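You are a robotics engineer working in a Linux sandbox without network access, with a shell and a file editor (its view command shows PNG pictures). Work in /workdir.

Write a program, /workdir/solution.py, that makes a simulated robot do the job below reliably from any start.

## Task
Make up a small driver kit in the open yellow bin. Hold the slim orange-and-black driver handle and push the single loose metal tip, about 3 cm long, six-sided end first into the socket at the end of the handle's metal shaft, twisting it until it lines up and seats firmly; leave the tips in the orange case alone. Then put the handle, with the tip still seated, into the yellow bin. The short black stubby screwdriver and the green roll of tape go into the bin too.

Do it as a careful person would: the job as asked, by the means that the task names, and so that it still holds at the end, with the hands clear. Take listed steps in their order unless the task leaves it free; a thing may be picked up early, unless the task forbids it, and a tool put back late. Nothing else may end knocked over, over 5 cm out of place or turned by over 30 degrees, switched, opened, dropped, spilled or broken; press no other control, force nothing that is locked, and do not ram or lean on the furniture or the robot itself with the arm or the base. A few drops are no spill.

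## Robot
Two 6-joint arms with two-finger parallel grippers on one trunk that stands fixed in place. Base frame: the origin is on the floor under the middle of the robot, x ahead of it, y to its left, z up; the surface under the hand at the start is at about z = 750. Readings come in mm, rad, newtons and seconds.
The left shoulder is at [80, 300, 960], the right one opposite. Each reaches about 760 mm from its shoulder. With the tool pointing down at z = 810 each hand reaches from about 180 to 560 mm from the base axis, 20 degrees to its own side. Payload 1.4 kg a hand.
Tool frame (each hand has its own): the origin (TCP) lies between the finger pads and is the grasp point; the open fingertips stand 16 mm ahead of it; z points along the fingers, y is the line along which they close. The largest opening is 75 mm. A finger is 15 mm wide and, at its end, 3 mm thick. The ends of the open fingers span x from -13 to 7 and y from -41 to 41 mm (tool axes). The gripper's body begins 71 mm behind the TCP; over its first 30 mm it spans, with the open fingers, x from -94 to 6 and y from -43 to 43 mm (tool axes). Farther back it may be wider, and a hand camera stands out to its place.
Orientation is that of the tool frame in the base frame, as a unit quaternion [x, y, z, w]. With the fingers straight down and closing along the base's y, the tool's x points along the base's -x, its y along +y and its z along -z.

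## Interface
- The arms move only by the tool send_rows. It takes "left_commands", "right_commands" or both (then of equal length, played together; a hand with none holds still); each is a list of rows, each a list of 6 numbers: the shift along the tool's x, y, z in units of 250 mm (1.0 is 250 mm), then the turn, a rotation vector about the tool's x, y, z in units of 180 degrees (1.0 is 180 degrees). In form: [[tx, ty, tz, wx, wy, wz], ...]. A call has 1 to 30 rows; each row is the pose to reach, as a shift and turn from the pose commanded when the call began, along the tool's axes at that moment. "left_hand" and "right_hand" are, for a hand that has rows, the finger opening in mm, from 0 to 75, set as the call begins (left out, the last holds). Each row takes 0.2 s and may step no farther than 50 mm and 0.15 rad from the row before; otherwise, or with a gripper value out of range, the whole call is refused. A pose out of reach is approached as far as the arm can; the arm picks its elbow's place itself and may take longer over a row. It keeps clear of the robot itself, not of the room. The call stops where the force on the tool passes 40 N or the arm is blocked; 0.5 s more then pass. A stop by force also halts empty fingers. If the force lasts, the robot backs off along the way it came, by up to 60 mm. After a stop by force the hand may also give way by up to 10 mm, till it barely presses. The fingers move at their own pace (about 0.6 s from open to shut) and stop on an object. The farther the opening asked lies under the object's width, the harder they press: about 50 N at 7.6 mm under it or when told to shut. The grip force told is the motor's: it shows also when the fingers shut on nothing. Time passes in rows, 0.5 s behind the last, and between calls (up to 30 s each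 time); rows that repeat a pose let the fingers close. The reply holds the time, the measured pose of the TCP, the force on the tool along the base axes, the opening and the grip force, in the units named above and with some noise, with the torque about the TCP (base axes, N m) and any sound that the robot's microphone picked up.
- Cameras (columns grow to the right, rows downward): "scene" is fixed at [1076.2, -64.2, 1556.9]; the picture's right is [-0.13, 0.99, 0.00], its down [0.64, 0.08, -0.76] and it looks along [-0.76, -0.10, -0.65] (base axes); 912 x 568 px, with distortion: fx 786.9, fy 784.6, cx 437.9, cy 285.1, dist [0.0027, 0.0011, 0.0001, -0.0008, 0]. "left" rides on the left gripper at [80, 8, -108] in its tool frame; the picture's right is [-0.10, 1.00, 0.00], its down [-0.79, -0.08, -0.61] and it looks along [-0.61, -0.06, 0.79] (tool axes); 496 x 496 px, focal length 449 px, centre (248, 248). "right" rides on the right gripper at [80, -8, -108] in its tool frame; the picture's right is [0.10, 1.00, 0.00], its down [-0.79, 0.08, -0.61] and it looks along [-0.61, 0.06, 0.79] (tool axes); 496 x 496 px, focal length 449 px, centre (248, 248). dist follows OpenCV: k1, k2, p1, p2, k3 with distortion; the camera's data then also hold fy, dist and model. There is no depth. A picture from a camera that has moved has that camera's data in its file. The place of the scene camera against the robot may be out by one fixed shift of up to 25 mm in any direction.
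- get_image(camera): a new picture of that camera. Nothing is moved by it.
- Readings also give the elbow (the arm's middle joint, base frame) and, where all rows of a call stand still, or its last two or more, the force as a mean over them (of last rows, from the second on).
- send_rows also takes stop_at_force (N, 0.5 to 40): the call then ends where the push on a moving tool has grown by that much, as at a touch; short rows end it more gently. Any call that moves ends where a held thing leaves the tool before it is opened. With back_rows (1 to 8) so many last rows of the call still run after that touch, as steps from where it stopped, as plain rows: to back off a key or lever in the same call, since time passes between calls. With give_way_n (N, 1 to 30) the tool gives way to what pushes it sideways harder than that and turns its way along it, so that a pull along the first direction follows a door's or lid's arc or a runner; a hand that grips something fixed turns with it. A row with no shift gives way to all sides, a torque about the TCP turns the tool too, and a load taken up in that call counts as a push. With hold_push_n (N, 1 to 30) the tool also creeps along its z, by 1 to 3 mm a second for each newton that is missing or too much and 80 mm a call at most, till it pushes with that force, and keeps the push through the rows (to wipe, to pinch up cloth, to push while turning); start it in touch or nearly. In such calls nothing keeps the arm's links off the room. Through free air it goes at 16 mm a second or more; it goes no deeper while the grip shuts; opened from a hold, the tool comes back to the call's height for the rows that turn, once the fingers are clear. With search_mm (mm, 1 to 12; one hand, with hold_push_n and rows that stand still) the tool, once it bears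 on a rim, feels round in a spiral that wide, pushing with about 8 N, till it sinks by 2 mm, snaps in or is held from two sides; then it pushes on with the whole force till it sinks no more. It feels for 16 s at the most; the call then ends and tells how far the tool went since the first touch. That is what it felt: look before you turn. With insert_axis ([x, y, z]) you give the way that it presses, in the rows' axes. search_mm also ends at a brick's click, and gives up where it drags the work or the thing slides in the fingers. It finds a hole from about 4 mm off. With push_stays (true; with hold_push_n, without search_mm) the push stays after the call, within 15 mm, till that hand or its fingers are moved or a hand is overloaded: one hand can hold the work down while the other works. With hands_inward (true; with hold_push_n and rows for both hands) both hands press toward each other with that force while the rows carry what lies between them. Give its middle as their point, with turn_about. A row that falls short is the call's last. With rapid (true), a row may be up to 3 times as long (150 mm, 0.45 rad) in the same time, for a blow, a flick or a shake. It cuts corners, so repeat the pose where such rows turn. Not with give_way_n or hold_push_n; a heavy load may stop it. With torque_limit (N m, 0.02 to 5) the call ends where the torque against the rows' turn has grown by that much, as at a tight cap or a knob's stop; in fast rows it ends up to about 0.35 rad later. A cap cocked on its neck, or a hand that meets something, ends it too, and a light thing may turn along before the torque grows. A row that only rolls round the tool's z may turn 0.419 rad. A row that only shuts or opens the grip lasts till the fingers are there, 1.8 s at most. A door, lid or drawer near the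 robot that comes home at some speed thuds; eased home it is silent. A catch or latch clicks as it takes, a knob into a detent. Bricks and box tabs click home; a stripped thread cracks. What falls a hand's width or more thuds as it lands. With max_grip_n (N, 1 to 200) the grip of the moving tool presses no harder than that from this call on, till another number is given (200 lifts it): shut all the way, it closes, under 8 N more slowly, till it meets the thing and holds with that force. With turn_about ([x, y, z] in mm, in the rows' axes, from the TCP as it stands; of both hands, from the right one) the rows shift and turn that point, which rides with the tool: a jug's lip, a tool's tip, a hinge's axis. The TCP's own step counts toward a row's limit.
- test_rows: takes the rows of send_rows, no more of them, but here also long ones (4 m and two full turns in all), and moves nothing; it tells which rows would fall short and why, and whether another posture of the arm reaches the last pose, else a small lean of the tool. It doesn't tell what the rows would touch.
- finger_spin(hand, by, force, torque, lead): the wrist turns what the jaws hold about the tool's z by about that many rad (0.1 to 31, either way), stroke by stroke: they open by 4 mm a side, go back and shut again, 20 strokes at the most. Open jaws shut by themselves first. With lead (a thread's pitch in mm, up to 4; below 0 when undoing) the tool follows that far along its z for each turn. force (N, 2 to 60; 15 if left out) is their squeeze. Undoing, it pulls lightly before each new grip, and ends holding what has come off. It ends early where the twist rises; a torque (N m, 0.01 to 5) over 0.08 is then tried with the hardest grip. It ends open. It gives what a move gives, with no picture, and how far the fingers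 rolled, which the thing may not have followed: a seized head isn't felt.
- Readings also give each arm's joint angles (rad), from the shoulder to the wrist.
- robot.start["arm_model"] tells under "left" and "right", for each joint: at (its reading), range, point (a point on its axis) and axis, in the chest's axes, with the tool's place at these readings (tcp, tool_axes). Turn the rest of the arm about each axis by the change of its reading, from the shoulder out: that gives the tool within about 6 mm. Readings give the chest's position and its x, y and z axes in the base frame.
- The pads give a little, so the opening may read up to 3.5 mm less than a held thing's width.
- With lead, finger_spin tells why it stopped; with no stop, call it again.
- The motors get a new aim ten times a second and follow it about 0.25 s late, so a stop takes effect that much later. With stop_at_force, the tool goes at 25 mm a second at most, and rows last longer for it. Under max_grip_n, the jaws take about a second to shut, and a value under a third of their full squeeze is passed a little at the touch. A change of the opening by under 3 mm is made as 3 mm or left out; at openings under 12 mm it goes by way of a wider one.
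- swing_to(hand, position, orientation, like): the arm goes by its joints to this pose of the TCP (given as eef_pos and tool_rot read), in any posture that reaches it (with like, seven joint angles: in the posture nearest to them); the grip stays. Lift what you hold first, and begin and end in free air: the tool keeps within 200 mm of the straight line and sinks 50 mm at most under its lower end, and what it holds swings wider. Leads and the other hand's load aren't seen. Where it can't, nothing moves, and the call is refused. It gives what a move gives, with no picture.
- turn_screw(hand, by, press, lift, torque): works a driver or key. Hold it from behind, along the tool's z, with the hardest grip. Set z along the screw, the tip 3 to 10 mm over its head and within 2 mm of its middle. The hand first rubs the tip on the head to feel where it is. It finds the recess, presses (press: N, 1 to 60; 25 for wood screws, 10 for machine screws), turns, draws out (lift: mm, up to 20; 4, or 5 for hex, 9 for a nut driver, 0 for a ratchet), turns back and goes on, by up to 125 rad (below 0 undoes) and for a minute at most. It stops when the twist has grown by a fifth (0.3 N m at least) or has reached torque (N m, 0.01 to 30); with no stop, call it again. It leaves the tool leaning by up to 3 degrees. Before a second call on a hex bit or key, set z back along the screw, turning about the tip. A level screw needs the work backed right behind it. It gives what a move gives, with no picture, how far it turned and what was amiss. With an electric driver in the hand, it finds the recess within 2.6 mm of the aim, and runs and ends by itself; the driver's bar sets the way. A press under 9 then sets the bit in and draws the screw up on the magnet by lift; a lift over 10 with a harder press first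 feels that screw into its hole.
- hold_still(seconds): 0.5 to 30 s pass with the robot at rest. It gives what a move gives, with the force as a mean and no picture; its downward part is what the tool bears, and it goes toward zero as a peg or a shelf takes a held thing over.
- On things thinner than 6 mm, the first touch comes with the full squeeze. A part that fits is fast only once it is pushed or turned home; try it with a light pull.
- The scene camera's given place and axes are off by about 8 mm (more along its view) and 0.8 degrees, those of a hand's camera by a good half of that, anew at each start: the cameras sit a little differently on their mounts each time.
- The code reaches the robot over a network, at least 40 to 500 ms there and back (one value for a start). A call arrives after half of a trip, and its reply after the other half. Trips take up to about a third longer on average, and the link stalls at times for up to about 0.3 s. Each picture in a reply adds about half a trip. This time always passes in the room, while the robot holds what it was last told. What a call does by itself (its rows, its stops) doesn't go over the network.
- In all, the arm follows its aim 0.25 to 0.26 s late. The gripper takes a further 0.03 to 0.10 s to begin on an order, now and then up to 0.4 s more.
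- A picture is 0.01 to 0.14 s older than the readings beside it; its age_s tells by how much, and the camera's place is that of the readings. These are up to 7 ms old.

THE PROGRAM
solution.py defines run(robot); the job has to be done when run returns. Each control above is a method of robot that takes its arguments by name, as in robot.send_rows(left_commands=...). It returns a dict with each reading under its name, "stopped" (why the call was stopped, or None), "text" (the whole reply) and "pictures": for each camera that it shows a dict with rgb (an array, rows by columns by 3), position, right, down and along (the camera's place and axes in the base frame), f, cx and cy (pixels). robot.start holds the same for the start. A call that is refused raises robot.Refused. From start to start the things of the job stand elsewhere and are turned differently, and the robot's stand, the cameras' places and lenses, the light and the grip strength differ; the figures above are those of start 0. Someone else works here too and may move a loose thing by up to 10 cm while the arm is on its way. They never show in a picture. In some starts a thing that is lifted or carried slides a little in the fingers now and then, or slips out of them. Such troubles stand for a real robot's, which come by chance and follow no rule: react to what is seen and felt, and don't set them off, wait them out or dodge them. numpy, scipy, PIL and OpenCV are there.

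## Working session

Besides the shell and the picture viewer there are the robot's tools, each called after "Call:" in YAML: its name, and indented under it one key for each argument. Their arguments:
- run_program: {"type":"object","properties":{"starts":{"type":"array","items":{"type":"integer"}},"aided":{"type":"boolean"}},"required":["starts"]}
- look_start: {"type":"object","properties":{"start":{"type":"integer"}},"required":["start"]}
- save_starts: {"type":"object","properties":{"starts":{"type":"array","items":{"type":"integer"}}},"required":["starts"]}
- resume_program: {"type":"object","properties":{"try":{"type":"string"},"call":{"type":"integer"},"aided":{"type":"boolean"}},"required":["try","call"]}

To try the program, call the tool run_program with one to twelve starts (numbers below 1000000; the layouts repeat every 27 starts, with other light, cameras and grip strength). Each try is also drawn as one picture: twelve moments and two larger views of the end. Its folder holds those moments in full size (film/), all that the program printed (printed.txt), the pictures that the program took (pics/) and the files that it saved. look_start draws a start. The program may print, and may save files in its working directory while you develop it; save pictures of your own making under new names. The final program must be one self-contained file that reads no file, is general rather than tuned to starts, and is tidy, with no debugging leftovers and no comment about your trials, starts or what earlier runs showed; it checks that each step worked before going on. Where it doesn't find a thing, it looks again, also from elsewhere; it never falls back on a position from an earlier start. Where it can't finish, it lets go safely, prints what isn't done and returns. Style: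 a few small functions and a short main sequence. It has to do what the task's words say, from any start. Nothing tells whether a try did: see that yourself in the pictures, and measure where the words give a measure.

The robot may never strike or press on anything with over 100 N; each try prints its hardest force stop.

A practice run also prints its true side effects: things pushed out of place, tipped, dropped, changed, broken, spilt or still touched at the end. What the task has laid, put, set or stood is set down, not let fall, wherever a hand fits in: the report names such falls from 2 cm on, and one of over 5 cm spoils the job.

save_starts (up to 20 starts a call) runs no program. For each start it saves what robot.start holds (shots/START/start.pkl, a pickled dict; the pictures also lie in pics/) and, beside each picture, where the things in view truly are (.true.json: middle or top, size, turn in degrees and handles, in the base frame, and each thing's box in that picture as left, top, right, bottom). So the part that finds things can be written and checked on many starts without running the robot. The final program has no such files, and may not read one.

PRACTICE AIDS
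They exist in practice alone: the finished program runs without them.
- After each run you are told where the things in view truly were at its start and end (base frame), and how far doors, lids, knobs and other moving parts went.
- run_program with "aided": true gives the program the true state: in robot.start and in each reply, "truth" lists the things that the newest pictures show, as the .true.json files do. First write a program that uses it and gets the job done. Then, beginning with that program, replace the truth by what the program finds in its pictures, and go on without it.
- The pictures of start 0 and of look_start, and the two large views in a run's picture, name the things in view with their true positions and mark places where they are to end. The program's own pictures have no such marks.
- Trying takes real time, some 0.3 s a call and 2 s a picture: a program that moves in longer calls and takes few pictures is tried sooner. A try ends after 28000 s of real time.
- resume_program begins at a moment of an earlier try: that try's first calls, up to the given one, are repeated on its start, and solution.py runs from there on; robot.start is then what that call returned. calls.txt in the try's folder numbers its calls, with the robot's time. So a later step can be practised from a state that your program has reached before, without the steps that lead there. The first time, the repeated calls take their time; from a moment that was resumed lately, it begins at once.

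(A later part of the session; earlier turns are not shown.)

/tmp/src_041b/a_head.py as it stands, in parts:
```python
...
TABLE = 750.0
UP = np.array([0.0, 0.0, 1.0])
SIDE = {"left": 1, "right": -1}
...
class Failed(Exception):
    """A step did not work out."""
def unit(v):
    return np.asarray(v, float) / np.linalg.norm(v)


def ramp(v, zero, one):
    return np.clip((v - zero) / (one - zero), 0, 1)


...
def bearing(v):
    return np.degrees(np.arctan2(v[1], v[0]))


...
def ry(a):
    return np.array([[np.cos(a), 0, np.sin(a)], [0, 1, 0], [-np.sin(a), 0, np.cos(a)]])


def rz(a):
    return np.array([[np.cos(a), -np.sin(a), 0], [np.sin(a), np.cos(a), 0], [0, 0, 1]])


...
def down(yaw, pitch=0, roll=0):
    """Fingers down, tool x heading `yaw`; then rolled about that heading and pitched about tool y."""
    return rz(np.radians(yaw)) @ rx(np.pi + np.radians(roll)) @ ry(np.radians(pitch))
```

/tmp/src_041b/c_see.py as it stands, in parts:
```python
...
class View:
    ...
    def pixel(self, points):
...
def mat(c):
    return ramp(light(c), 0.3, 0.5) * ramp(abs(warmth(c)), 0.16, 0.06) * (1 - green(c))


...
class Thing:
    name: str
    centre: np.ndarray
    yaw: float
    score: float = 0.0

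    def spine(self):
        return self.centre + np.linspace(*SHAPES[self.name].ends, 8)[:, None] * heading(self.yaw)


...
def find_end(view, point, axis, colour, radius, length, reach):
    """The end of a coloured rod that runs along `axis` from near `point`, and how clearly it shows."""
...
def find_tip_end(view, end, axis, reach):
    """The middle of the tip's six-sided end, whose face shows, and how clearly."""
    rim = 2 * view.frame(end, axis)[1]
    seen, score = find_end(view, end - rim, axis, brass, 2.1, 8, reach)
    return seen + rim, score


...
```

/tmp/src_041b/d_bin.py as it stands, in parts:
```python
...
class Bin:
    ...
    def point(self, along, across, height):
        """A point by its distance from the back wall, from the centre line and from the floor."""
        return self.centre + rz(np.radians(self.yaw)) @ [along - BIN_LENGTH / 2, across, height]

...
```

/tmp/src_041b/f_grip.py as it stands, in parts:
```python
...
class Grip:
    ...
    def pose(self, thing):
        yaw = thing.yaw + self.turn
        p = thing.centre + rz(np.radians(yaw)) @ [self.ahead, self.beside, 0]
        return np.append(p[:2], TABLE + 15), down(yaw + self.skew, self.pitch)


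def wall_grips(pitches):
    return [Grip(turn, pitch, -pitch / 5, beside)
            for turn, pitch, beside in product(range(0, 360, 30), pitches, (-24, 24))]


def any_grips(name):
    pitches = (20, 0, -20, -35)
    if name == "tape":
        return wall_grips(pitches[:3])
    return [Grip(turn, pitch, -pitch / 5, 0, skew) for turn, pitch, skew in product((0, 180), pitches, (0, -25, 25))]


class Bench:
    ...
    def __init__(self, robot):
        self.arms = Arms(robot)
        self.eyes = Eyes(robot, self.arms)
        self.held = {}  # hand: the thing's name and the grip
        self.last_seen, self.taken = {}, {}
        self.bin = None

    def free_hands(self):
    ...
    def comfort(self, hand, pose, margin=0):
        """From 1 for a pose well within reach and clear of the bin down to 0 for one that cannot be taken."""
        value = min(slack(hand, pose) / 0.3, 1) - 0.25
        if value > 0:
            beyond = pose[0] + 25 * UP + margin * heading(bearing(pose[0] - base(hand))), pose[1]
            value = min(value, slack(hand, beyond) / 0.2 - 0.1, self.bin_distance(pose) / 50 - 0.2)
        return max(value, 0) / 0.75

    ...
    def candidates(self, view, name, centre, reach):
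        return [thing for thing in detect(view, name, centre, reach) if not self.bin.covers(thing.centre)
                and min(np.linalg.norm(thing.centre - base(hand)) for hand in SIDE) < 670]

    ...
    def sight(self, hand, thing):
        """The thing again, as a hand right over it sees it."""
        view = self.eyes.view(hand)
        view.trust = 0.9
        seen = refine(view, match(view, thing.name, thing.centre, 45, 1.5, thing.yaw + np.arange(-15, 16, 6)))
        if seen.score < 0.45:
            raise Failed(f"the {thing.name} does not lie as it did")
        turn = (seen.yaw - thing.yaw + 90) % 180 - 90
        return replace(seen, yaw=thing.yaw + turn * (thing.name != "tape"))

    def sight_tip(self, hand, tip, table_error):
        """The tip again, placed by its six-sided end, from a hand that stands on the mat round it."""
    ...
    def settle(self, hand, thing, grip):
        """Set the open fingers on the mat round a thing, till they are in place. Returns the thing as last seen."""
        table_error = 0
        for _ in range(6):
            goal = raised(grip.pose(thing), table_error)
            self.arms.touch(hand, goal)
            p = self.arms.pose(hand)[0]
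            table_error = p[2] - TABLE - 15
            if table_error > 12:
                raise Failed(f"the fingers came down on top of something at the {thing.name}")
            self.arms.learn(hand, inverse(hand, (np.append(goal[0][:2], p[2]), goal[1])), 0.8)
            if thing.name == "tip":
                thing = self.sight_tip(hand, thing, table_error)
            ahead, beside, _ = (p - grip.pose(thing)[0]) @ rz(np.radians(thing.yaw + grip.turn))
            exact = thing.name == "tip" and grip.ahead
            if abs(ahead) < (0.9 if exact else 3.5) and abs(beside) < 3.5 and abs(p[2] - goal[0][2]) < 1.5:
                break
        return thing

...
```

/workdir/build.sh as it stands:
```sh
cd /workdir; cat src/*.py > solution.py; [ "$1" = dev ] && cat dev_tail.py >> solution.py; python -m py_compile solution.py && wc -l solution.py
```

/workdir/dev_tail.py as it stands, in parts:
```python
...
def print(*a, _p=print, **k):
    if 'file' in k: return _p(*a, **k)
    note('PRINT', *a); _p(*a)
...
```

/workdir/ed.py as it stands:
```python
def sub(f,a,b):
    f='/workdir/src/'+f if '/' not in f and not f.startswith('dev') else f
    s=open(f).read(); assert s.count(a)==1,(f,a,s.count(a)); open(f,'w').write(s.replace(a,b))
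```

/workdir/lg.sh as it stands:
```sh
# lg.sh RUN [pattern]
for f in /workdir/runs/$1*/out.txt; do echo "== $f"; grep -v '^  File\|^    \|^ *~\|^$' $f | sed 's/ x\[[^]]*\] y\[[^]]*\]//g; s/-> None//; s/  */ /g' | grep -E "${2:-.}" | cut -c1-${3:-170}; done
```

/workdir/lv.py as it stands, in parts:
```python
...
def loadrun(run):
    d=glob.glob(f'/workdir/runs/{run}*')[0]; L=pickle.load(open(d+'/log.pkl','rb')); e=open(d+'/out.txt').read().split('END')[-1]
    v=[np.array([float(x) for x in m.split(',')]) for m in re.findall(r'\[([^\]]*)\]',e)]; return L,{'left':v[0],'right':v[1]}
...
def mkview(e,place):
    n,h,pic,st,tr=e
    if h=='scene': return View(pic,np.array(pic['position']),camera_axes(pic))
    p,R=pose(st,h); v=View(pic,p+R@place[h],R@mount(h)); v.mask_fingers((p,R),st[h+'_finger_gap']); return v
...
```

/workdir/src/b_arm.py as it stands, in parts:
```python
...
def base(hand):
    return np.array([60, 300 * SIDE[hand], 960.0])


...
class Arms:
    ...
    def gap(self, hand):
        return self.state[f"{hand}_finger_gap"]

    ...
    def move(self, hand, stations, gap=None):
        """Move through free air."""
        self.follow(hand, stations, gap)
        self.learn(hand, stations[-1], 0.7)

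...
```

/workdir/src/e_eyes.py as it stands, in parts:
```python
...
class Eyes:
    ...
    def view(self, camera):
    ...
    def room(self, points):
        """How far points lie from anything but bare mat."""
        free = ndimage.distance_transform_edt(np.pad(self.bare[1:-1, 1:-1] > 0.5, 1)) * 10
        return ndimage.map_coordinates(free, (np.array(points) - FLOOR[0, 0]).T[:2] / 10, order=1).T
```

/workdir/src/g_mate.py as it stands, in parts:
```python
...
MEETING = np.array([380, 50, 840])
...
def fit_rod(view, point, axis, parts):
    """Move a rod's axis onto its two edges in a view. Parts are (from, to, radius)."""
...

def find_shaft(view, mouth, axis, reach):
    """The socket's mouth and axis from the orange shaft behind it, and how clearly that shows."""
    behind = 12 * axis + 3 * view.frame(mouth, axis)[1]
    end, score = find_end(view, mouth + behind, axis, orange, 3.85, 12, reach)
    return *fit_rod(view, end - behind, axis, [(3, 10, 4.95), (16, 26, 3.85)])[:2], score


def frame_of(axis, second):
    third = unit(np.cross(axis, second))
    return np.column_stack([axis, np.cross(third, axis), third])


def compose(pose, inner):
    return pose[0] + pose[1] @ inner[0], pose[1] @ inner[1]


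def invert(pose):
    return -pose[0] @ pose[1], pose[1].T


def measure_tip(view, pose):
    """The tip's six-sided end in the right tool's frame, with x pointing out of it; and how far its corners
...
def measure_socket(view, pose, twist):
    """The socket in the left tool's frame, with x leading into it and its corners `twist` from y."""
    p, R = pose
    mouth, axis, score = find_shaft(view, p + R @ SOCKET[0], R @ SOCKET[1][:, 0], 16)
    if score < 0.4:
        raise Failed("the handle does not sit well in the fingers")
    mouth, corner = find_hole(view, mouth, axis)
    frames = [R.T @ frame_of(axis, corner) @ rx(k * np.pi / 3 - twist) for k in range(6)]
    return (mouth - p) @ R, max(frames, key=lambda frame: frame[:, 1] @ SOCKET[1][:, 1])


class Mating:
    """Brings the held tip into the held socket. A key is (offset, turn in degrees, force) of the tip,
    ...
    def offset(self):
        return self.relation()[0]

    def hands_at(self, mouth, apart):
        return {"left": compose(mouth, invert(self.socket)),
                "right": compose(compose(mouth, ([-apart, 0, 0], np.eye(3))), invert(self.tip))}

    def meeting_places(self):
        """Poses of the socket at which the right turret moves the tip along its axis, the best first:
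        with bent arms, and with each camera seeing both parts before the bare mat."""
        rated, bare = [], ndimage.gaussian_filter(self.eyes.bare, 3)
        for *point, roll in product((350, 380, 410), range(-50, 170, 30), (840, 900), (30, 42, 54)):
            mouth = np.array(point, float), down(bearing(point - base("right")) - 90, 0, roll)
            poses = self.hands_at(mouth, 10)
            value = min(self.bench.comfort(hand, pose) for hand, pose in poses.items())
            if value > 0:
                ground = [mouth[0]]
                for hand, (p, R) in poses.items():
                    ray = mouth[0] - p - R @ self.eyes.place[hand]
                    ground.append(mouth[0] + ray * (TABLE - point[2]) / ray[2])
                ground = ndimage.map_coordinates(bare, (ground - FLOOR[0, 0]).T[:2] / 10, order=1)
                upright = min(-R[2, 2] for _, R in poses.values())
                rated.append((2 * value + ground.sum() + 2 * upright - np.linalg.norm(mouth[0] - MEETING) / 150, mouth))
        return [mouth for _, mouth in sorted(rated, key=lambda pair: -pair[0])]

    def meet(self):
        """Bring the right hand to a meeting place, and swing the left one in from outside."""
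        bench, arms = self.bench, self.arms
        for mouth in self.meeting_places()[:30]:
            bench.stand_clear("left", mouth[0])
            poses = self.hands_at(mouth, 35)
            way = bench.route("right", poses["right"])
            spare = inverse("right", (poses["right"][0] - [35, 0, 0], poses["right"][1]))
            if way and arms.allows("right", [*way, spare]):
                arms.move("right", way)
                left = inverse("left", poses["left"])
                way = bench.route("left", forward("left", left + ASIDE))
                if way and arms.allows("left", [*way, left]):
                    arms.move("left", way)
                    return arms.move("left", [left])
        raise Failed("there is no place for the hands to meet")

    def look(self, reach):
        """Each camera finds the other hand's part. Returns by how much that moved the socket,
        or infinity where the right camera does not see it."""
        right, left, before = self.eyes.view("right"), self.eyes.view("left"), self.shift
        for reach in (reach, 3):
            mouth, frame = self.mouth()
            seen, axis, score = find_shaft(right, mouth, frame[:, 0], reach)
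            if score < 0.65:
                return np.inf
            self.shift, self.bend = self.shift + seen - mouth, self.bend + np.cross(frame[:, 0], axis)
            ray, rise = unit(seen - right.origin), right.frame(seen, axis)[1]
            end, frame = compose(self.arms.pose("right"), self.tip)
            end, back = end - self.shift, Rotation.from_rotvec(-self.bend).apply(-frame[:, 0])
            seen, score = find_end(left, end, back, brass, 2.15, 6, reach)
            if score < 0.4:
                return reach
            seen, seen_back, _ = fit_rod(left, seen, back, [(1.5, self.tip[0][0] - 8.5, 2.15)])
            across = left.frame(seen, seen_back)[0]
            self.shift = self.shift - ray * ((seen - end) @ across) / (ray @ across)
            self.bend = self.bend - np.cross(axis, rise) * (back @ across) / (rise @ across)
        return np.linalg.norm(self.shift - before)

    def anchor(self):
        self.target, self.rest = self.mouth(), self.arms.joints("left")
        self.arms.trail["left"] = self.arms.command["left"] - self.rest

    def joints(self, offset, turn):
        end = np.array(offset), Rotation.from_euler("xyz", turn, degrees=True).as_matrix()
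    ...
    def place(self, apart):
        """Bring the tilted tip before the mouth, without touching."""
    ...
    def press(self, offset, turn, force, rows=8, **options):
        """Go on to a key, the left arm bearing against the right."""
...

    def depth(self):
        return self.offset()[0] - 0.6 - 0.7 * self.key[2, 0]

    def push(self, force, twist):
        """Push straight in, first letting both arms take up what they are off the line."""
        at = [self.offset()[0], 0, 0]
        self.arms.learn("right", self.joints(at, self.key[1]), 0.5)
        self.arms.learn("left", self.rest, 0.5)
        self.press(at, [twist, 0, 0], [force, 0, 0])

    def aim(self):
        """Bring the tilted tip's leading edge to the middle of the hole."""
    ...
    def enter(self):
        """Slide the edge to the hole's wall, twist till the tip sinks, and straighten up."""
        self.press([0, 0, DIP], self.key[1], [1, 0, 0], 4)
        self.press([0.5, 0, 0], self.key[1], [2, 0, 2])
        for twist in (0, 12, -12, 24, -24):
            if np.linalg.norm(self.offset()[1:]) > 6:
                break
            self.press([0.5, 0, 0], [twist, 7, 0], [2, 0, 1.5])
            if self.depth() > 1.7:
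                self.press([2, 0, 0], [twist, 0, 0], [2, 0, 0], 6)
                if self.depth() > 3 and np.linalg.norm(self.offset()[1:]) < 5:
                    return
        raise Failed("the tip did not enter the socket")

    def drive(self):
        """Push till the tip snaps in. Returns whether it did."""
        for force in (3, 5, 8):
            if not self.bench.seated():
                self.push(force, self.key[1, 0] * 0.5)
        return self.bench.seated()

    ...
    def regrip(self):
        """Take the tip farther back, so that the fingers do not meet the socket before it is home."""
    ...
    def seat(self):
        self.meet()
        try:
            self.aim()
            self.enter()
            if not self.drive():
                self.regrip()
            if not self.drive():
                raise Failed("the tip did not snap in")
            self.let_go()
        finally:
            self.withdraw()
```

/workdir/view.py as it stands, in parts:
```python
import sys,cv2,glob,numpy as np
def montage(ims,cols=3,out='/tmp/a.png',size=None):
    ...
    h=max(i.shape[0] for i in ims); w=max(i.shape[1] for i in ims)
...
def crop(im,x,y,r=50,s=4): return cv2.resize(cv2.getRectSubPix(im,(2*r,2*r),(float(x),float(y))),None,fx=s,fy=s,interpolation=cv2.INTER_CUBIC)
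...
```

```bash
cd /workdir && cat > /tmp/e.py <<'EOF'
from ed import sub
s=open('src/g_mate.py').read()
def cut(a,b,new):
    global s
    i=s.index(a); j=s.index(b,i) if b else len(s); s=s[:i]+new+s[j:]
cut('def find_shaft(','def frame_of','''def find_shaft(view, mouth, axis, reach):
    """The socket's mouth and axis from the orange shaft behind it; how much too large it looks, and how clear."""
    behind = 12 * axis + 3 * view.frame(mouth, axis)[1]
    end, score = find_end(view, mouth + behind, axis, orange, 3.85, 12, reach)
    mouth, axis, radii = fit_rod(view, end - behind, axis, [(3, 10, 4.95), (15, 26, 3.88)])
    return mouth, axis, radii[1] / 3.88, score


''')
s=s.replace('mouth, axis, score = find_shaft(view, p +','mouth, axis, _, score = find_shaft(view, p +')
cut('    def meeting_places(self)','    def meet(self)','''    def meeting_places(self):
        """Poses of the socket at which the right turret moves the tip along its axis, the best first:
        with bent arms, and with each camera seeing both parts before the bare mat."""
        rated = []
        for *point, roll in product((350, 380, 410), range(-80, 200, 30), (840, 900), (30, 42, 54)):
            mouth = np.array(point, float), down(bearing(point - base("right")) - 90, 0, roll)
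            poses = self.hands_at(mouth, 10)
            value = min(self.bench.comfort(hand, pose) for hand, pose in poses.items())
            if value > 0:
                value += min(-R[2, 2] for _, R in poses.values()) - np.linalg.norm(point - MEETING) / 300
                for hand, (p, R) in poses.items():
                    ray = point - 10 * mouth[1][:, 0] - p - R @ self.eyes.place[hand]
                    ground = point + np.outer(TABLE + np.array([0, 20, 40]) - point[2], ray / ray[2])
                    value += ramp(self.eyes.room(ground).min(), 0, 45) * (0.9 if hand == "left" else 0.5)
                value -= sum(np.linalg.norm(point - tried) < 50 for tried in self.bench.meetings)
                rated.append((value, mouth))
        return [mouth for _, mouth in sorted(rated, key=lambda pair: -pair[0])]

''')
s=s.replace('''                    arms.move("left", way)
''','''                    bench.meetings.append(mouth[0])
                    arms.move("left", way)
''')
cut('    def look(self, reach)','    def anchor','''    def look(self, reach):
        """Each camera finds the other hand's part. Returns by how much that moved the socket,
        or infinity where the right camera does not see it."""
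        right, left, before = self.eyes.view("right"), self.eyes.view("left"), self.shift
        self.bend = np.zeros(3)
        for reach in (reach, 4, 3):
            mouth, frame = self.mouth()
            seen, axis, size, score = find_shaft(right, mouth, frame[:, 0], reach)
            if score < 0.65:
                self.shift = before
                return np.inf
            self.shift = self.shift + right.origin + (seen - right.origin) / size - mouth
            self.bend = self.bend + np.cross(frame[:, 0], axis)
        ray, rise = unit(seen - right.origin), right.frame(seen, axis)[1]
        for reach in (6, 2):
            end, frame = compose(self.arms.pose("right"), self.tip)
            end, back = end - self.shift, Rotation.from_rotvec(-self.bend).apply(-frame[:, 0])
            seen, score = find_end(left, end, back, brass, 2.15, 6, reach)
            if score < 0.5:
                break
            seen, seen_back, _ = fit_rod(left, seen, back, [(1.5, self.tip[0][0] - 8.5, 2.15)])
            across = left.frame(seen, seen_back)[0]
            self.shift = self.shift - ray * ((seen - end) @ across) / (ray @ across)
            self.bend = self.bend - np.cross(axis, rise) * np.clip((back @ across) / (rise @ across), -0.08, 0.08)
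        return np.linalg.norm(self.shift - before)

''')
cut('    def depth(self)','    def push','''    def depth(self):
        return self.offset()[0] - 0.6 - 0.7 * self.key[2, 0]

    def check_line(self, deepest):
        if self.depth() > deepest or np.linalg.norm(self.offset()[1:]) > 6.5:
            raise Failed("the tip went past the socket")

''')
s=s.replace('''        self.press(at, [twist, 0, 0], [force, 0, 0])
''','''        self.press(at, [twist, 0, 0], [force, 0, 0])
        self.check_line(22)
''')
cut('        for twist in (0, 12, -12','        raise Failed("the tip did not enter','''        for twist in (0, 12, -12, 24, -24):
            self.check_line(6)
            self.press([0.5, 0, 0], [twist, 7, 0], [2, 0, 1.5])
            if self.depth() > 1.7:
                self.press([2, 0, 0], [twist, 0, 0], [2, 0, 0], 6)
                if self.depth() > 3:
                    return self.check_line(13)
''')
s=s.replace("            if not self.drive():\n                self.regrip()","            if not self.drive() and self.depth() > 7:\n                self.regrip()")
open('src/g_mate.py','w').write(s)
sub('f_grip.py','        self.bin = None\n','        self.bin, self.meetings = None, []\n')
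sub('f_grip.py','''min(np.linalg.norm(thing.centre - base(hand)) for hand in SIDE) < 670''','''min(np.linalg.norm((thing.centre - base(hand))[:2]) for hand in SIDE) < 680''')
sub('f_grip.py','''    pitches = (20, 0, -20, -35)
    if name == "tape":
        return wall_grips(pitches[:3])
''','''    pitches = (20, 0, -20, -35, -45)
    if name == "tape":
        return wall_grips(pitches)
''')
sub('f_grip.py','''        return replace(seen, yaw=thing.yaw + turn * (thing.name != "tape"))''','''        ray = seen.centre - view.origin
        return replace(seen, yaw=thing.yaw + turn * (thing.name != "tape"), slant=ray / ray[2] - UP)''')
sub('f_grip.py','''        table_error = 0
        for _ in range(6):''','''        seen, table_error = thing, 0
        for _ in range(6):''')
sub('f_grip.py','''                thing = self.sight_tip(hand, thing, table_error)
''','''                thing = self.sight_tip(hand, thing, table_error)
            else:
                thing = replace(seen, centre=seen.centre + seen.slant * table_error)
''')
sub('c_see.py','''    score: float = 0.0
''','''    score: float = 0.0
    slant: np.ndarray = 0  # by how much it lies elsewhere for each mm that the table is higher
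''')
EOF
PYTHONPATH=$PYTHONPATH:. python /tmp/e.py
cat > /tmp/lk.py <<'EOF'
# replay look() offline on logged pictures
from lv import *
class A: pass
for d in sorted(glob.glob('runs/050*')):
    run=d[5:]; L,place=loadrun(run); print(run); m=Mating.__new__(Mating); m.shift=np.zeros(3); m.bend=np.zeros(3); last=-99
    for i,e in enumerate(L):
        if e[1]!='geo': continue
        st=L[i-1][3]; m.arms=A(); m.arms.pose=lambda h:pose(st,h); m.eyes=A(); m.eyes.view=lambda h:mkview(L[i-2] if h=='right' else L[i-1],place)
        m.tip=compose(invert(pose(st,'right')),e[2]['right'][1]); m.socket=compose(invert(pose(st,'left')),e[2]['left'][0])
        first=e[0]-last>16; last=e[0]
        if first: m.shift=np.zeros(3)
        r=m.look(28 if first else 8); old=e[2]['right'][0][0]-e[2]['left'][0][0]
        print('  ',e[0],f'{r:.1f}',m.shift,np.degrees(m.bend),'old',old,'off',m.offset())
EOF
PYTHONPATH=$PYTHONPATH:. python /tmp/lk.py
```

```text
050_start60
   79 inf [0. 0. 0.] [0. 0. 0.] old [0. 0. 0.] off [-25.5  -1.5  -1.9]
   82 2.5 [ 0.1  0.6 -2.4] [4.5 4.6 4.9] old [-0.2  1.2 -3. ] off [-14.5   1.3  -2.2]
   85 0.7 [ 0.5  1.2 -2.5] [4.  4.2 4.9] old [-0.   2.1 -3. ] off [-6.3  1.5 -1. ]
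   93 2.2 [-0.3  3.1 -3.2] [3.6 3.8 4.9] old [-0.8  4.1 -3.8] off [-2.2  0.1 -2.7]
050_start64
   89 14.3 [-7.1 10.   7.4] [ 0.7  0.8 -1.3] old [-5.2 11.8  4.3] off [-14.3   7.5   1. ]
   92 0.5 [-6.8 10.   7.7] [3.  3.3 1.5] old [-7.  10.2  7.7] off [-4.8  1.   2.5]
   95 0.6 [-6.5 10.2  8.3] [3.1 3.4 1.7] old [-6.8 10.4  8.3] off [-6.2  0.1 -2.5]
   99 0.2 [-6.8 10.2  8.2] [2.7 2.9 1.2] old [-7.  10.4  8.2] off [-2.8 -0.4 -2.2]
050_start73
   85 17.5 [-1.  13.2 11.4] [-0.9 -1.   0.9] old [-0.6 13.1 11.5] off [-15.2  15.8  -2.2]
   88 2.1 [-2.2 12.1 12.9] [1.9 2.5 7.4] old [-2.2 12.4 13. ] off [-5.8 -0.4  2. ]
   91 1.1 [-1.5 11.9 13.7] [1.4 2.1 7.9] old [-1.7 12.3 13.8] off [-6.1  1.8 -0.6]
   101 0.6 [-1.1 12.3 13.7] [1.7 2.3 7.6] old [-1.3 12.7 13.8] off [-2.9 -0.2 -2.6]
050_start89
   74 11.1 [2.2 9.2 5.8] [-0.2 -0.2  0.3] old [-1.7  6.3 10.8] off [-18.3   9.7  -1.4]
   77 1.7 [3.  7.7 5.8] [-1.8 -1.8 -1.6] old [3.3 7.4 5.9] off [-7.7 -0.8 -9.3]
   80 0.9 [2.6 7.2 6.4] [-1.8 -1.8 -1.5] old [2.7 7.1 6.4] off [-6.2  0.6 -2.4]
   86 1.0 [2.6 7.9 5.8] [-1.9 -1.9 -1.7] old [2.7 7.4 6.1] off [-1.9 -0.  -2.7]
050_start92
   72 inf [0. 0. 0.] [0. 0. 0.] old [0. 0. 0.] off [-22.3   1.1  -2.5]
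   75 10.0 [-1.2  9.4  3.2] [-0.7 -0.8 -1.7] old [-1.1  9.2  3.3] off [-7.6  5.9 -3.3]
   78 1.0 [-1.3  8.5  2.8] [-0.6 -0.7 -2.1] old [-1.3  8.4  2.8] off [-7.2  0.2 -1.5]
   87 0.7 [-1.   9.1  2.9] [-0.4 -0.4 -1.5] old [-1.   9.   2.9] off [-2.6  0.6 -2.3]
050_start93
   89 14.8 [ 5.2 13.9  1.1] [-2.6 -2.8  4. ] old [-0.9  9.   9.2] off [-20.4   9.1  -9.4]
   92 3.0 [ 6.3 12.7 -1.4] [0.4 1.5 8.6] old [1.3 6.6 8.6] off [ -9.1  -1.5 -12.7]
   95 2.0 [ 7.1 11.8 -3. ] [1.2 2.2 8.1] old [0.1 6.6 7.5] off [ -9.1  -1.  -12.9]
   99 9.8 [1.7 7.1 3.7] [3.2 4.1 8. ] old [0.3 6.8 5.1] off [-7.3 -3.1 -2. ]
   102 3.3 [3.7 7.6 1. ] [-0.6 -0.5  2.5] old [2.4 6.8 2.6] off [-8.8  1.1 -3. ]
   123 14.5 [ 4.9 13.5  1.7] [-2.5 -2.7  4. ] old [-0.8  8.5  9.8] off [-19.7   9.1 -10.2]
   126 3.3 [ 6.2 12.6 -1.2] [0.2 1.2 8.4] old [0.4 6.8 9. ] off [ -9.1  -1.4 -13.3]
   129 0.3 [ 6.  12.5 -1.4] [0.3 1.2 8.3] old [0.2 6.5 9.2] off [ -9.   -2.1 -13.6]
   139 1.4 [ 5.5 12.8 -2.7] [0.2 1.3 8.6] old [-0.4  4.9 10. ] off [ -4.4  -2.2 -16.3]
   262 16.8 [ 4.4 16.   2.7] [-2.  -2.1  3. ] old [-1.1 11.5 10. ] off [-17.9  12.5  -8.6]
   265 1.7 [ 5.3 14.6  2.3] [3.2 4.2 8.1] old [ 1.7  9.8 10.1] off [-10.2   0.5 -11.7]
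   268 2.4 [ 5.6 12.8  0.9] [-3.5 -4.1  0.2] old [ 2.2 10.3  6.1] off [ -6.6  -1.7 -10. ]
   271 0.7 [ 5.9 12.9  0.3] [3.1 4.1 8.1] old [ 6.1 12.5  0.7] off [-8.9 -0.1 -5.8]
   274 4.3 [ 7.7 16.5 -1.1] [-0.3 -0.2  3.7] old [ 6.7 13.6  2.7] off [-4.6 -0.7 -5.7]
```

```bash
cd /workdir && sh build.sh dev; cat > mt.sh <<'EOF'
# one line per start: mating trace and setbacks
for d in /workdir/runs/$1*; do r=$(basename $d); sh /workdir/lg.sh $r '__init__|meet |look |press|PRINT' 150 | sed 's/gap.*//; s/.*press.* off/p/; s/.*look [0-9]* -> \([^ ]*\).*/L\1/; s/== .workdir.runs.//; s/.out.txt//; s/\[\]//; s/__init__//; s/.*PRINT/!!/; s/: the commanded pose.*//' | tr '\n' ' ' | sed "s/  */ /g; s/\['snap'\] p.*\['snap'\]/SNAP/" | cut -c1-${2:-700}; echo; done
EOF
```

```text
1491 solution.py
```

Call:
run_program:
  starts: [93,89,94,95,96,98]

```text
start 93: the program ran to its end; ended at 598 s after 348 calls; force stops 0; side effects: none; picture: runs/051_start93/film.png
truly, at the start (base frame, mm): bit handle middle [420.0, 100.0, 759.0], turned -90.0 degrees; parts bin middle [457.0, -328.0, 816.0], turned 91.0 degrees; stubby screwdriver middle [472.0, 374.0, 766.0], turned -163.0 degrees; tweezers leg middle [552.0, 253.0, 754.0], turned to -0.0 degrees (shut 0.0, open 6.0); tweezers middle [558.0, 256.0, 754.0], turned 90.0 degrees; steel parts dish middle [630.0, 300.0, 759.0], turned 86.0 degrees; small plastic cup middle [600.0, 480.0, 772.0], turned 90.0 degrees; foam swab middle [618.0, 534.0, 753.0], turned 1.0 degrees; soldering iron plug middle [615.0, -470.0, 807.0], turned 90.0 degrees; modem card middle [778.0, 265.0, 754.0], turned 78.0 degrees; laptop speaker middle [783.0, 224.0, 756.0], turned 105.0 degrees; multimeter middle [662.0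, 600.0, 770.0], turned 90.0 degrees; multimeter dial middle [669.0, 600.0, 783.0], turned to 0.0 degrees (shut 0.0, open 120.0); soldering iron cord middle [731.0, -277.0, 778.0]; bit case lid middle [815.0, 247.0, 753.0], turned to 180.0 degrees (shut 0.0, open 180.0); latch block middle [825.0, 279.0, 757.0], turned 110.0 degrees
truly, at the end (base frame, mm): bit handle middle [447.0, -331.0, 763.0], turned -86.0 degrees; parts bin middle [461.0, -317.0, 812.0], turned 92.0 degrees; insulating tape middle [524.0, -275.0, 763.0], turned -44.0 degrees; soldering iron plug middle [615.0, -470.0, 807.0], turned 90.0 degrees; small plastic cup middle [600.0, 480.0, 772.0], turned 90.0 degrees; tweezers leg middle [552.0, 253.0, 754.0], turned to -0.0 degrees (shut 0.0, open 6.0); bench socket switch middle [615.0, -549.0, 789.0], turned to -14.0 degrees (shut -14.0, open 14.0); foam swab middle [618.0, 534.0, 753.0], turned 1.0 degrees; steel parts dish middle [630.0, 300.0, 759.0], turned 86.0 degrees; multimeter dial middle [669.0, 600.0, 783.0], turned to 0.0 degrees (shut 0.0, open 120.0); disc drive eject button middle [679.0, -328.0, 765.0], slid to -0.0 (shut 0.0, open 2.0); multimeter middle [662.0, 600.0, 770.0], turned 90.0 degrees
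truly, parts that move: tweezers leg turns from 0 (shut) to 6 (open) degrees: -0 at the start, -0 to -0 on the way, -0 at the end; multimeter dial turns from 0 (shut) to 120 (open) degrees: 0 at the start, 0 to 0 on the way, 0 at the end; bit case lid turns from 0 (shut) to 180 (open) degrees: 180 at the start, 180 to 180 on the way, 180 at the end; disc drive eject button slides from 0 (shut) to 2 (open) mm: -0 at the start, -0 to -0 on the way, -0 at the end; disc drive tray slides from 0 (shut) to 95 (open) mm: 0 at the start, 0 to 0 on the way, 0 at the end; bench socket switch turns from -14 (shut) to 14 (open) degrees: -14 at the start, -14 to -14 on the way, -14 at the end

start 89: the program ran to its end; ended at 712 s after 399 calls; force stops 0; side effects: none; picture: runs/051_start89/film.png
truly, at the start (base frame, mm): bit handle middle [520.0, 100.0, 759.0], turned -90.0 degrees; parts bin middle [557.0, -328.0, 816.0], turned 91.0 degrees; insulating tape middle [548.0, 9.0, 759.0], turned -2.0 degrees; stubby screwdriver middle [457.0, 259.0, 766.0], turned 118.0 degrees; T10 star bit middle [480.0, -115.0, 752.0], turned -90.0 degrees; tweezers leg middle [652.0, 253.0, 754.0], turned to -0.0 degrees (shut 0.0, open 6.0); tweezers middle [658.0, 256.0, 754.0], turned 90.0 degrees; steel parts dish middle [730.0, 300.0, 759.0], turned 86.0 degrees; soldering iron plug middle [715.0, -470.0, 807.0], turned 90.0 degrees; small plastic cup middle [700.0, 480.0, 772.0], turned 90.0 degrees; foam swab middle [718.0, 534.0, 753.0], turned 1.0 degrees; bench socket switch middle [715.0, -549.0, 789.0], turned to -14.0 degrees (shut -14.0, open 14.0); soldering iron cord middle [831.0, -277.0, 778.0]
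truly, at the end (base frame, mm): bit handle middle [509.0, 140.0, 759.0], turned -71.0 degrees; parts bin middle [559.0, -326.0, 812.0], turned 91.0 degrees; insulating tape middle [635.0, -343.0, 763.0], turned -41.0 degrees; stubby screwdriver middle [571.0, -307.0, 770.0], turned -172.0 degrees; soldering iron plug middle [715.0, -470.0, 807.0], turned 90.0 degrees
truly, parts that move: tweezers leg turns from 0 (shut) to 6 (open) degrees: -0 at the start, -0 to -0 on the way, -0 at the end; bench socket switch turns from -14 (shut) to 14 (open) degrees: -14 at the start, -14 to -14 on the way, -14 at the end; disc drive tray slides from 0 (shut) to 95 (open) mm: 0 at the start, 0 to 0 on the way, 0 at the end; disc drive eject button slides from 0 (shut) to 2 (open) mm: -0 at the start, -0 to -0 on the way, -0 at the end; bit case lid turns from 0 (shut) to 180 (open) degrees: 180 at the start, 180 to 180 on the way, 180 at the end; multimeter dial turns from 0 (shut) to 120 (open) degrees: 0 at the start, 0 to 0 on the way, 0 at the end
Setback: the tip went past the socket.
Setback: the tip was not found.
Setback: the tip was not found.
Not done: the handle is not in the bin.
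Setback: the fingers came down on top of something at the tape.
Not done: the tip is not seated in the handle.

start 94: the program ran to its end; ended at 542 s after 287 calls; force stops 0; side effects: none; picture: runs/051_start94/film.png
truly, at the start (base frame, mm): bit handle middle [420.0, 50.0, 759.0], turned -90.0 degrees; parts bin middle [456.0, -374.0, 818.0], turned 89.0 degrees; insulating tape middle [307.0, 83.0, 759.0], turned -69.0 degrees; stubby screwdriver middle [407.0, 186.0, 766.0], turned 56.0 degrees; T10 star bit middle [380.0, -165.0, 752.0], turned -90.0 degrees; tweezers leg middle [552.0, 203.0, 754.0], turned to -0.0 degrees (shut 0.0, open 6.0); tweezers middle [558.0, 206.0, 754.0], turned 90.0 degrees; small plastic cup middle [600.0, 430.0, 772.0], turned 90.0 degrees; steel parts dish middle [630.0, 250.0, 759.0], turned 86.0 degrees; foam swab middle [618.0, 484.0, 753.0], turned 1.0 degrees; disc drive eject button middle [679.0, -378.0, 765.0], slid to -0.0 (shut 0.0, open 2.0); soldering iron plug middle [615.0, -520.0, 807.0], turned 90.0 degrees; soldering iron cord middle [731.0, -326.0, 780.0]; disc drive tray middle [733.0, -354.0, 764.0], slid to 0.0 (shut 0.0, open 95.0); disc drive middle [744.0, -357.0, 765.0], turned 97.0 degrees; bench socket switch middle [615.0, -599.0, 789.0], turned to -14.0 degrees (shut -14.0, open 14.0)
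truly, at the end (base frame, mm): bit handle middle [431.0, -402.0, 765.0], turned -91.0 degrees; parts bin middle [460.0, -375.0, 816.0], turned 90.0 degrees; insulating tape middle [532.0, -395.0, 766.0], turned -44.0 degrees; stubby screwdriver middle [445.0, -350.0, 775.0], turned -177.0 degrees; small plastic cup middle [600.0, 430.0, 772.0], turned 90.0 degrees; soldering iron plug middle [615.0, -520.0, 807.0], turned 90.0 degrees; foam swab middle [618.0, 484.0, 753.0], turned 1.0 degrees; bench socket switch middle [615.0, -599.0, 789.0], turned to -14.0 degrees (shut -14.0, open 14.0); tweezers leg middle [552.0, 203.0, 754.0], turned to -0.0 degrees (shut 0.0, open 6.0); tweezers middle [558.0, 206.0, 754.0], turned 90.0 degrees; multimeter dial middle [669.0, 550.0, 783.0], turned to 0.0 degrees (shut 0.0, open 120.0); multimeter middle [662.0, 550.0, 770.0], turned 90.0 degrees; alcohol bottle middle [600.0, 720.0, 813.0], turned 90.0 degrees; steel parts dish middle [630.0, 250.0, 759.0], turned 86.0 degrees
truly, parts that move: tweezers leg turns from 0 (shut) to 6 (open) degrees: -0 at the start, -0 to -0 on the way, -0 at the end; disc drive eject button slides from 0 (shut) to 2 (open) mm: -0 at the start, -0 to -0 on the way, -0 at the end; disc drive tray slides from 0 (shut) to 95 (open) mm: 0 at the start, 0 to 0 on the way, 0 at the end; bench socket switch turns from -14 (shut) to 14 (open) degrees: -14 at the start, -14 to -14 on the way, -14 at the end; multimeter dial turns from 0 (shut) to 120 (open) degrees: 0 at the start, 0 to 0 on the way, 0 at the end; bit case lid turns from 0 (shut) to 180 (open) degrees: 180 at the start, 180 to 180 on the way, 180 at the end

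start 95: the program ran to its end; ended at 823 s after 472 calls; force stops 0; side effects: none; picture: runs/051_start95/film.png
truly, at the start (base frame, mm): bit handle middle [420.0, 100.0, 759.0], turned -90.0 degrees; parts bin middle [457.0, -328.0, 816.0], turned 91.0 degrees; insulating tape middle [315.0, 127.0, 759.0], turned 105.0 degrees; stubby screwdriver middle [445.0, 323.0, 766.0], turned -142.0 degrees; tweezers leg middle [552.0, 253.0, 754.0], turned to -0.0 degrees (shut 0.0, open 6.0); tweezers middle [558.0, 256.0, 754.0], turned 90.0 degrees; T10 star bit middle [380.0, -115.0, 752.0], turned -90.0 degrees; steel parts dish middle [630.0, 300.0, 759.0], turned 86.0 degrees; soldering iron plug middle [615.0, -470.0, 807.0], turned 90.0 degrees; modem card middle [778.0, 265.0, 754.0], turned 78.0 degrees; bench socket switch middle [615.0, -549.0, 789.0], turned to -14.0 degrees (shut -14.0, open 14.0); laptop speaker middle [783.0, 224.0, 756.0], turned 105.0 degrees; soldering iron cord middle [731.0, -277.0, 778.0]; bit case lid middle [815.0, 247.0, 753.0], turned to 180.0 degrees (shut 0.0, open 180.0); disc drive tray middle [733.0, -304.0, 764.0], slid to 0.0 (shut 0.0, open 95.0)
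truly, at the end (base frame, mm): bit handle middle [436.0, -360.0, 763.0], turned -90.0 degrees; parts bin middle [459.0, -328.0, 813.0], turned 91.0 degrees; insulating tape middle [534.0, -347.0, 763.0], turned 108.0 degrees; stubby screwdriver middle [444.0, -305.0, 770.0], turned 180.0 degrees; T10 star bit middle [382.0, -360.0, 763.0], turned -89.0 degrees; soldering iron plug middle [615.0, -470.0, 807.0], turned 90.0 degrees; bench socket switch middle [615.0, -549.0, 789.0], turned to -14.0 degrees (shut -14.0, open 14.0); tweezers leg middle [552.0, 253.0, 754.0], turned to -0.0 degrees (shut 0.0, open 6.0); tweezers middle [558.0, 256.0, 754.0], turned 90.0 degrees; steel parts dish middle [630.0, 300.0, 759.0], turned 86.0 degrees
truly, parts that move: tweezers leg turns from 0 (shut) to 6 (open) degrees: -0 at the start, -0 to -0 on the way, -0 at the end; bench socket switch turns from -14 (shut) to 14 (open) degrees: -14 at the start, -14 to -14 on the way, -14 at the end; bit case lid turns from 0 (shut) to 180 (open) degrees: 180 at the start, 180 to 180 on the way, 180 at the end; disc drive tray slides from 0 (shut) to 95 (open) mm: 0 at the start, 0 to 0 on the way, 0 at the end; disc drive eject button slides from 0 (shut) to 2 (open) mm: -0 at the start, -0 to -0 on the way, -0 at the end
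Setback: the tip went past the socket.
Setback: the tip went past the socket.
Setback: the stubby cannot be reached.

start 96: the program ran to its end; ended at 704 s after 460 calls; force stops 0; side effects: none; picture: runs/051_start96/film.png
truly, at the start (base frame, mm): bit handle middle [420.0, 100.0, 759.0], turned -90.0 degrees; parts bin middle [457.0, -328.0, 816.0], turned 91.0 degrees; insulating tape middle [300.0, -19.0, 759.0], turned -126.0 degrees; stubby screwdriver middle [388.0, 178.0, 766.0], turned -121.0 degrees; tweezers leg middle [552.0, 253.0, 754.0], turned to -0.0 degrees (shut 0.0, open 6.0); tweezers middle [558.0, 256.0, 754.0], turned 90.0 degrees; T10 star bit middle [380.0, -115.0, 752.0], turned -90.0 degrees; steel parts dish middle [630.0, 300.0, 759.0], turned 86.0 degrees; small plastic cup middle [600.0, 480.0, 772.0], turned 90.0 degrees; modem card middle [778.0, 265.0, 754.0], turned 78.0 degrees; laptop speaker middle [783.0, 224.0, 756.0], turned 105.0 degrees; soldering iron cord middle [731.0, -277.0, 778.0]; bit case lid middle [815.0, 247.0, 753.0], turned to 180.0 degrees (shut 0.0, open 180.0); latch block middle [825.0, 279.0, 757.0], turned 110.0 degrees
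truly, at the end (base frame, mm): bit handle middle [449.0, -10.0, 760.0], turned 173.0 degrees; parts bin middle [459.0, -327.0, 812.0], turned 90.0 degrees; insulating tape middle [533.0, -340.0, 763.0], turned -102.0 degrees; stubby screwdriver middle [443.0, -306.0, 770.0], turned 178.0 degrees; soldering iron plug middle [615.0, -470.0, 807.0], turned 90.0 degrees; small plastic cup middle [600.0, 480.0, 772.0], turned 90.0 degrees; tweezers leg middle [552.0, 253.0, 754.0], turned to -0.0 degrees (shut 0.0, open 6.0); bench socket switch middle [615.0, -549.0, 789.0], turned to -14.0 degrees (shut -14.0, open 14.0); tweezers middle [558.0, 256.0, 754.0], turned 90.0 degrees; T10 star bit middle [363.0, -125.0, 752.0], turned 2.0 degrees; steel parts dish middle [630.0, 300.0, 759.0], turned 86.0 degrees
truly, parts that move: tweezers leg turns from 0 (shut) to 6 (open) degrees: -0 at the start, -0 to -0 on the way, -0 at the end; bit case lid turns from 0 (shut) to 180 (open) degrees: 180 at the start, 180 to 180 on the way, 180 at the end; bench socket switch turns from -14 (shut) to 14 (open) degrees: -14 at the start, -14 to -14 on the way, -14 at the end; disc drive eject button slides from 0 (shut) to 2 (open) mm: -0 at the start, -0 to -0 on the way, -0 at the end; disc drive tray slides from 0 (shut) to 95 (open) mm: 0 at the start, 0 to 0 on the way, 0 at the end; multimeter dial turns from 0 (shut) to 120 (open) degrees: 0 at the start, 0 to 0 on the way, 0 at the end
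Setback: the tip did not enter the socket.
Setback: the tip did not snap in.
Setback: the tip did not enter the socket.
Not done: the handle is not in the bin.
Not done: the tip is not seated in the handle.

start 98: the program ran to its end; ended at 693 s after 355 calls; force stops 0; side effects: none; picture: runs/051_start98/film.png
truly, at the start (base frame, mm): bit handle middle [520.0, 100.0, 759.0], turned -90.0 degrees; parts bin middle [557.0, -328.0, 816.0], turned 91.0 degrees; insulating tape middle [583.0, -10.0, 759.0], turned -38.0 degrees; stubby screwdriver middle [470.0, 211.0, 766.0], turned -92.0 degrees; T10 star bit middle [480.0, -115.0, 752.0], turned -90.0 degrees; tweezers leg middle [652.0, 253.0, 754.0], turned to -0.0 degrees (shut 0.0, open 6.0); tweezers middle [658.0, 256.0, 754.0], turned 90.0 degrees; steel parts dish middle [730.0, 300.0, 759.0], turned 86.0 degrees; soldering iron plug middle [715.0, -470.0, 807.0], turned 90.0 degrees; small plastic cup middle [700.0, 480.0, 772.0], turned 90.0 degrees; bench socket switch middle [715.0, -549.0, 789.0], turned to -14.0 degrees (shut -14.0, open 14.0); soldering iron cord middle [831.0, -277.0, 778.0]
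truly, at the end (base frame, mm): bit handle middle [553.0, -361.0, 763.0], turned -89.0 degrees; parts bin middle [559.0, -329.0, 812.0], turned 91.0 degrees; insulating tape middle [616.0, -315.0, 782.0], turned -89.0 degrees; stubby screwdriver middle [572.0, -310.0, 770.0], turned -175.0 degrees; T10 star bit middle [498.0, -361.0, 763.0], turned -89.0 degrees; soldering iron plug middle [715.0, -470.0, 807.0], turned 90.0 degrees
truly, parts that move: tweezers leg turns from 0 (shut) to 6 (open) degrees: -0 at the start, -0 to -0 on the way, -0 at the end; bench socket switch turns from -14 (shut) to 14 (open) degrees: -14 at the start, -14 to -14 on the way, -14 at the end; disc drive eject button slides from 0 (shut) to 2 (open) mm: -0 at the start, -0 to -0 on the way, -0 at the end; bit case lid turns from 0 (shut) to 180 (open) degrees: 180 at the start, 180 to 180 on the way, 180 at the end; disc drive tray slides from 0 (shut) to 95 (open) mm: 0 at the start, 0 to 0 on the way, 0 at the end
Setback: a move was cut short: out of reach.
```

```bash
cd /workdir; sh mt.sh 051 1500
```

```text
051_start89 [58] socket [43.9 -0.5 -9. ] [91. -0.6 -0.5] tip [17.2 0.1 14. ] [ 0. -0. -0.1] [70] meet [410.8 39.3 842.6] L10.35 L1.85 L0.64 L0.69 p [ 1.2 -0.5 -3.1] p [4. 0.3 2.3] p [6.3 0.5 3. ] p [9.3 1. 1.6] p [12.8 1.8 2.4] p [16.9 2.1 1.9] p [19. 2.6 1.1] p [13.2 1.5 1.6] p [18.5 1.4 -0. ] p [11.6 -3.8 -1.2] p [13.6 -9.1 -3.6] p [13.3 -6.2 -4.6] p [44.5 -9.8 -4.3] !! Setback: the tip went past the socket. !! Setback: the tip was not found. !! Setback: the tip was not found. !! Not done: the handle is not in the bin. !! Setback: the fingers came down on top of something at the tape. !! Not done: the tip is not seated in the handle. 

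051_start93 [73] socket [46.2 -0.1 -9.8] [62. -0. -0.] tip [19. -0.1 14. ] [ 0. -0.1 -1.3] [84] meet [412.3 68.8 843.6] L17.15 L2.71 L1.19 L1.34 p [ 2.4 0.1 -0.8] p [4.5 0.1 0.6] p [ 4.3 -0.4 0.5] p [ 7.4 -0.7 -2. ] p [11.9 0.1 -1.9] p [16.5 0.4 -1.8] SNAP 

051_start94 [55] socket [41.4 -0.1 -8. ] [60.9 -0.1 -0.2] tip [17. 0.5 14. ] [0. 0. 0.5] [66] meet [408.5 41.2 838.8] Linf L4.52 L1.53 L1.09 L0.59 p [ 0.9 -0.1 -1.4] p [ 3.3 -0.6 0.1] p [ 4.2 -0.2 0.1] p [ 6.9 0.2 -0.6] p [10.2 -0.1 -0.7] p [15.3 0.3 -1. ] SNAP 

051_start95 [62] socket [43. 0.4 -8.5] [87.2 0.3 0.3] tip [17.6 0.1 14. ] [0. 0. 0.5] [74] meet [409.8 37.8 841.4] Linf L4.35 L0.47 L1.53 p [ 1.3 -1.1 -2.9] p [ 2.2 -4.3 1.5] p [ 2.8 -3.1 7.7] !! Setback: the tip went past the socket. [113] socket [42.9 0.3 -8.5] [90.1 0.3 0.2] tip [17.8 0.1 14. ] [0. 0. 0.2] [123] meet [413.1 100.3 842.7] Linf L5.46 L2.00 L0.89 L1.01 p [ 0.9 0.1 -1.6] p [ 1.6 -2.1 6.5] !! Setback: the tip went past the socket. [251] socket [45.8 0.3 -9.6] [57.2 0.3 0.4] tip [18. 0.1 14. ] [ 0. -0. -0.1] [261] meet [409.2 40.5 891.1] Linf L3.35 L0.48 L1.88 p [ 1.8 0.9 -2.7] p [4.3 0.3 1.9] p [6.5 0.1 1.8] p [9.1 2. 0.7] p [15.7 1.1 2. ] p [18. 2.3 1.7] SNAP !! Setback: the stubby cannot be reached. 

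051_start96 [65] socket [42.1 0.4 -8.2] [87.3 0.3 0.2] tip [18.2 0. 14. ] [ 0. -0.1 -1.5] [78] meet [413.3 39.9 841.7] Linf Linf L15.61 L2.43 L0.23 L0.90 p [ 1. -0.1 -1.3] p [ 2.9 -1.7 0.5] p [ 1.8 -0.5 0.1] p [ 2.1 -2. 2.8] p [ 2.7 0.9 -2.4] p [ 3.5 -4. 4.9] p [ 3.1 2.1 -5.6] !! Setback: the tip did not enter the socket. [123] socket [ 48. -0.1 -10.4] [103.3 0.1 0. ] tip [19.8 -0.5 14. ] [ 0. -0.2 -2.7] [133] meet [381.2 -19.8 841.1] Linf Linf Linf L23.77 L1.83 L1.61 L0.30 L0.51 p [-1. 1.3 -1.7] p [0. 0.4 3.4] p [-0.9 1.7 3.6] p [4.8 0.4 7. ] p [4.7 1.4 5.2] p [7.2 2.2 1.9] p [6.9 2.7 1.7] p [6.8 3. 2.4] p [7.7 3. 3.2] p [9.3 2. 3.5] p [6.9 2.5 3. ] p [7.6 2.3 2.9] p [9.2 2.2 3.3] !! Setback: the tip did not snap in. [269] socket [42.9 0. -8.5] [59.8 0.1 0.1] tip [16.8 0. 14. ] [ 0. -0. -0.5] [279] meet [354.6 40.8 844. ] Linf Linf L14.55 L1.43 L0.47 p [ 0.3 -0.1 -1.5] ['snap', 'pop'] p [ 2.2 -0.8 1. ] ['snap', 'pop'] p [ 2.8 -0.8 1. ] ['snap', 'pop'] p [ 3. -1.8 3.6] ['snap', 'pop'] p [ 3.3 0.4 -1.8] ['snap', 'pop'] p [ 3.3 -2.3 5.8] ['snap', 'pop'] p [ 3.1 0.4 -4.9] ['snap', 'pop'] !! Setback: the tip did not enter the socket. !! Not done: the handle is not in the bin. !! Not done: the tip is not seated in the handle. 

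051_start98 !! Setback: a move was cut short: out of reach. [81] socket [45.6 0.1 -9.5] [59.7 0.1 0.1] tip [16.6 0.3 14. ] [ 0. -0.1 -1.2] [92] meet [411.7 39.7 843.6] L9.53 L5.50 L1.14 L0.63 p [ 0.3 0. -2.3] p [ 4.4 -0.4 1.3] p [ 7.4 -1. 1.3] p [ 7.6 -0.6 -0.4] p [ 9.6 -0.4 -0.1] p [11.2 0.3 0.1] p [13.9 0.6 -0.4] p [ 7.2 -0.7 -0.1] p [16.1 0.2 0.1] p [ 8. -1.3 -2.5] p [12. -2.9 -5.4] p [11.6 -1.1 -5.5] p [18.1 -0.7 -5.5] p [21.8 -0.3 -4.9] SNAP 
```

```bash
cd /workdir && cat > /tmp/ms2.py <<'EOF'
from lv import *
ims=[]
def draw(e,place,F,R,tw,r,k):
    v=mkview(e,place); c=np.round(v.pixel(F[0][None])[0])+[0,r*.3]
    im=np.ascontiguousarray(e[2]['rgb'][...,::-1]); im=(255*(im/255.)**.6).astype(np.uint8); im=crop(im,c[0],c[1],r,k)
    P=lambda X:((v.pixel(np.array(X))-c+r-.5+.5)*k-.5).round().astype(np.int32)
    for p in P([F[0]+F[1]@[0,R*np.cos(a),R*np.sin(a)] for a in tw+np.arange(6)*np.pi/3]): cv2.circle(im,tuple(p),1,(255,0,255),-1)
    return im
for d in sorted(sum([glob.glob(f'runs/{p}*') for p in sys.argv[1:]],[])):
    run=d[5:]; L,place=loadrun(run); txt=open(d+'/out.txt').read()
    for n in map(int,re.findall(r'\[(\d+)\] __init__',txt)):
        r,l=[next(e for e in L if e[0]==k and e[1]!='geo') for k in (n-1,n)]
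        v=mkview(r,place); P=pose(r[3],'right'); tip,tw=measure_tip(v,P)
        end,_=find_tip_end(v,P[0]+P[1]@[18,0,14],-P[1][:,0],7); rad=fit_rod(v,end,-P[1][:,0],[(1.5,tip[0][0]-9,2.15)])[2][0]
        S=measure_socket(mkview(l,place),pose(l[3],'left'),tw)
        phi=np.degrees(Rotation.from_matrix((ry(np.radians(20)) @ rz(np.pi)).T @ S[1]).as_rotvec())[0]
        a=draw(r,place,compose(P,tip),2.31,tw,20,4); b=draw(l,place,compose(pose(l[3],'left'),S),2.48,tw,20,4)
        cv2.putText(a,f'{run[1:3]}_{run[9:]} r{rad:.2f}',(3,14),0,.45,(0,0,255),1); cv2.putText(b,f'g{r[3]["right_finger_gap"]} phi{phi:.0f}',(3,14),0,.45,(0,0,255),1)
        ims+=[a,b]
montage(ims,8,size=200)
EOF
PYTHONPATH=$PYTHONPATH:. python /tmp/ms2.py 050 051
```

```text
(no output)
```

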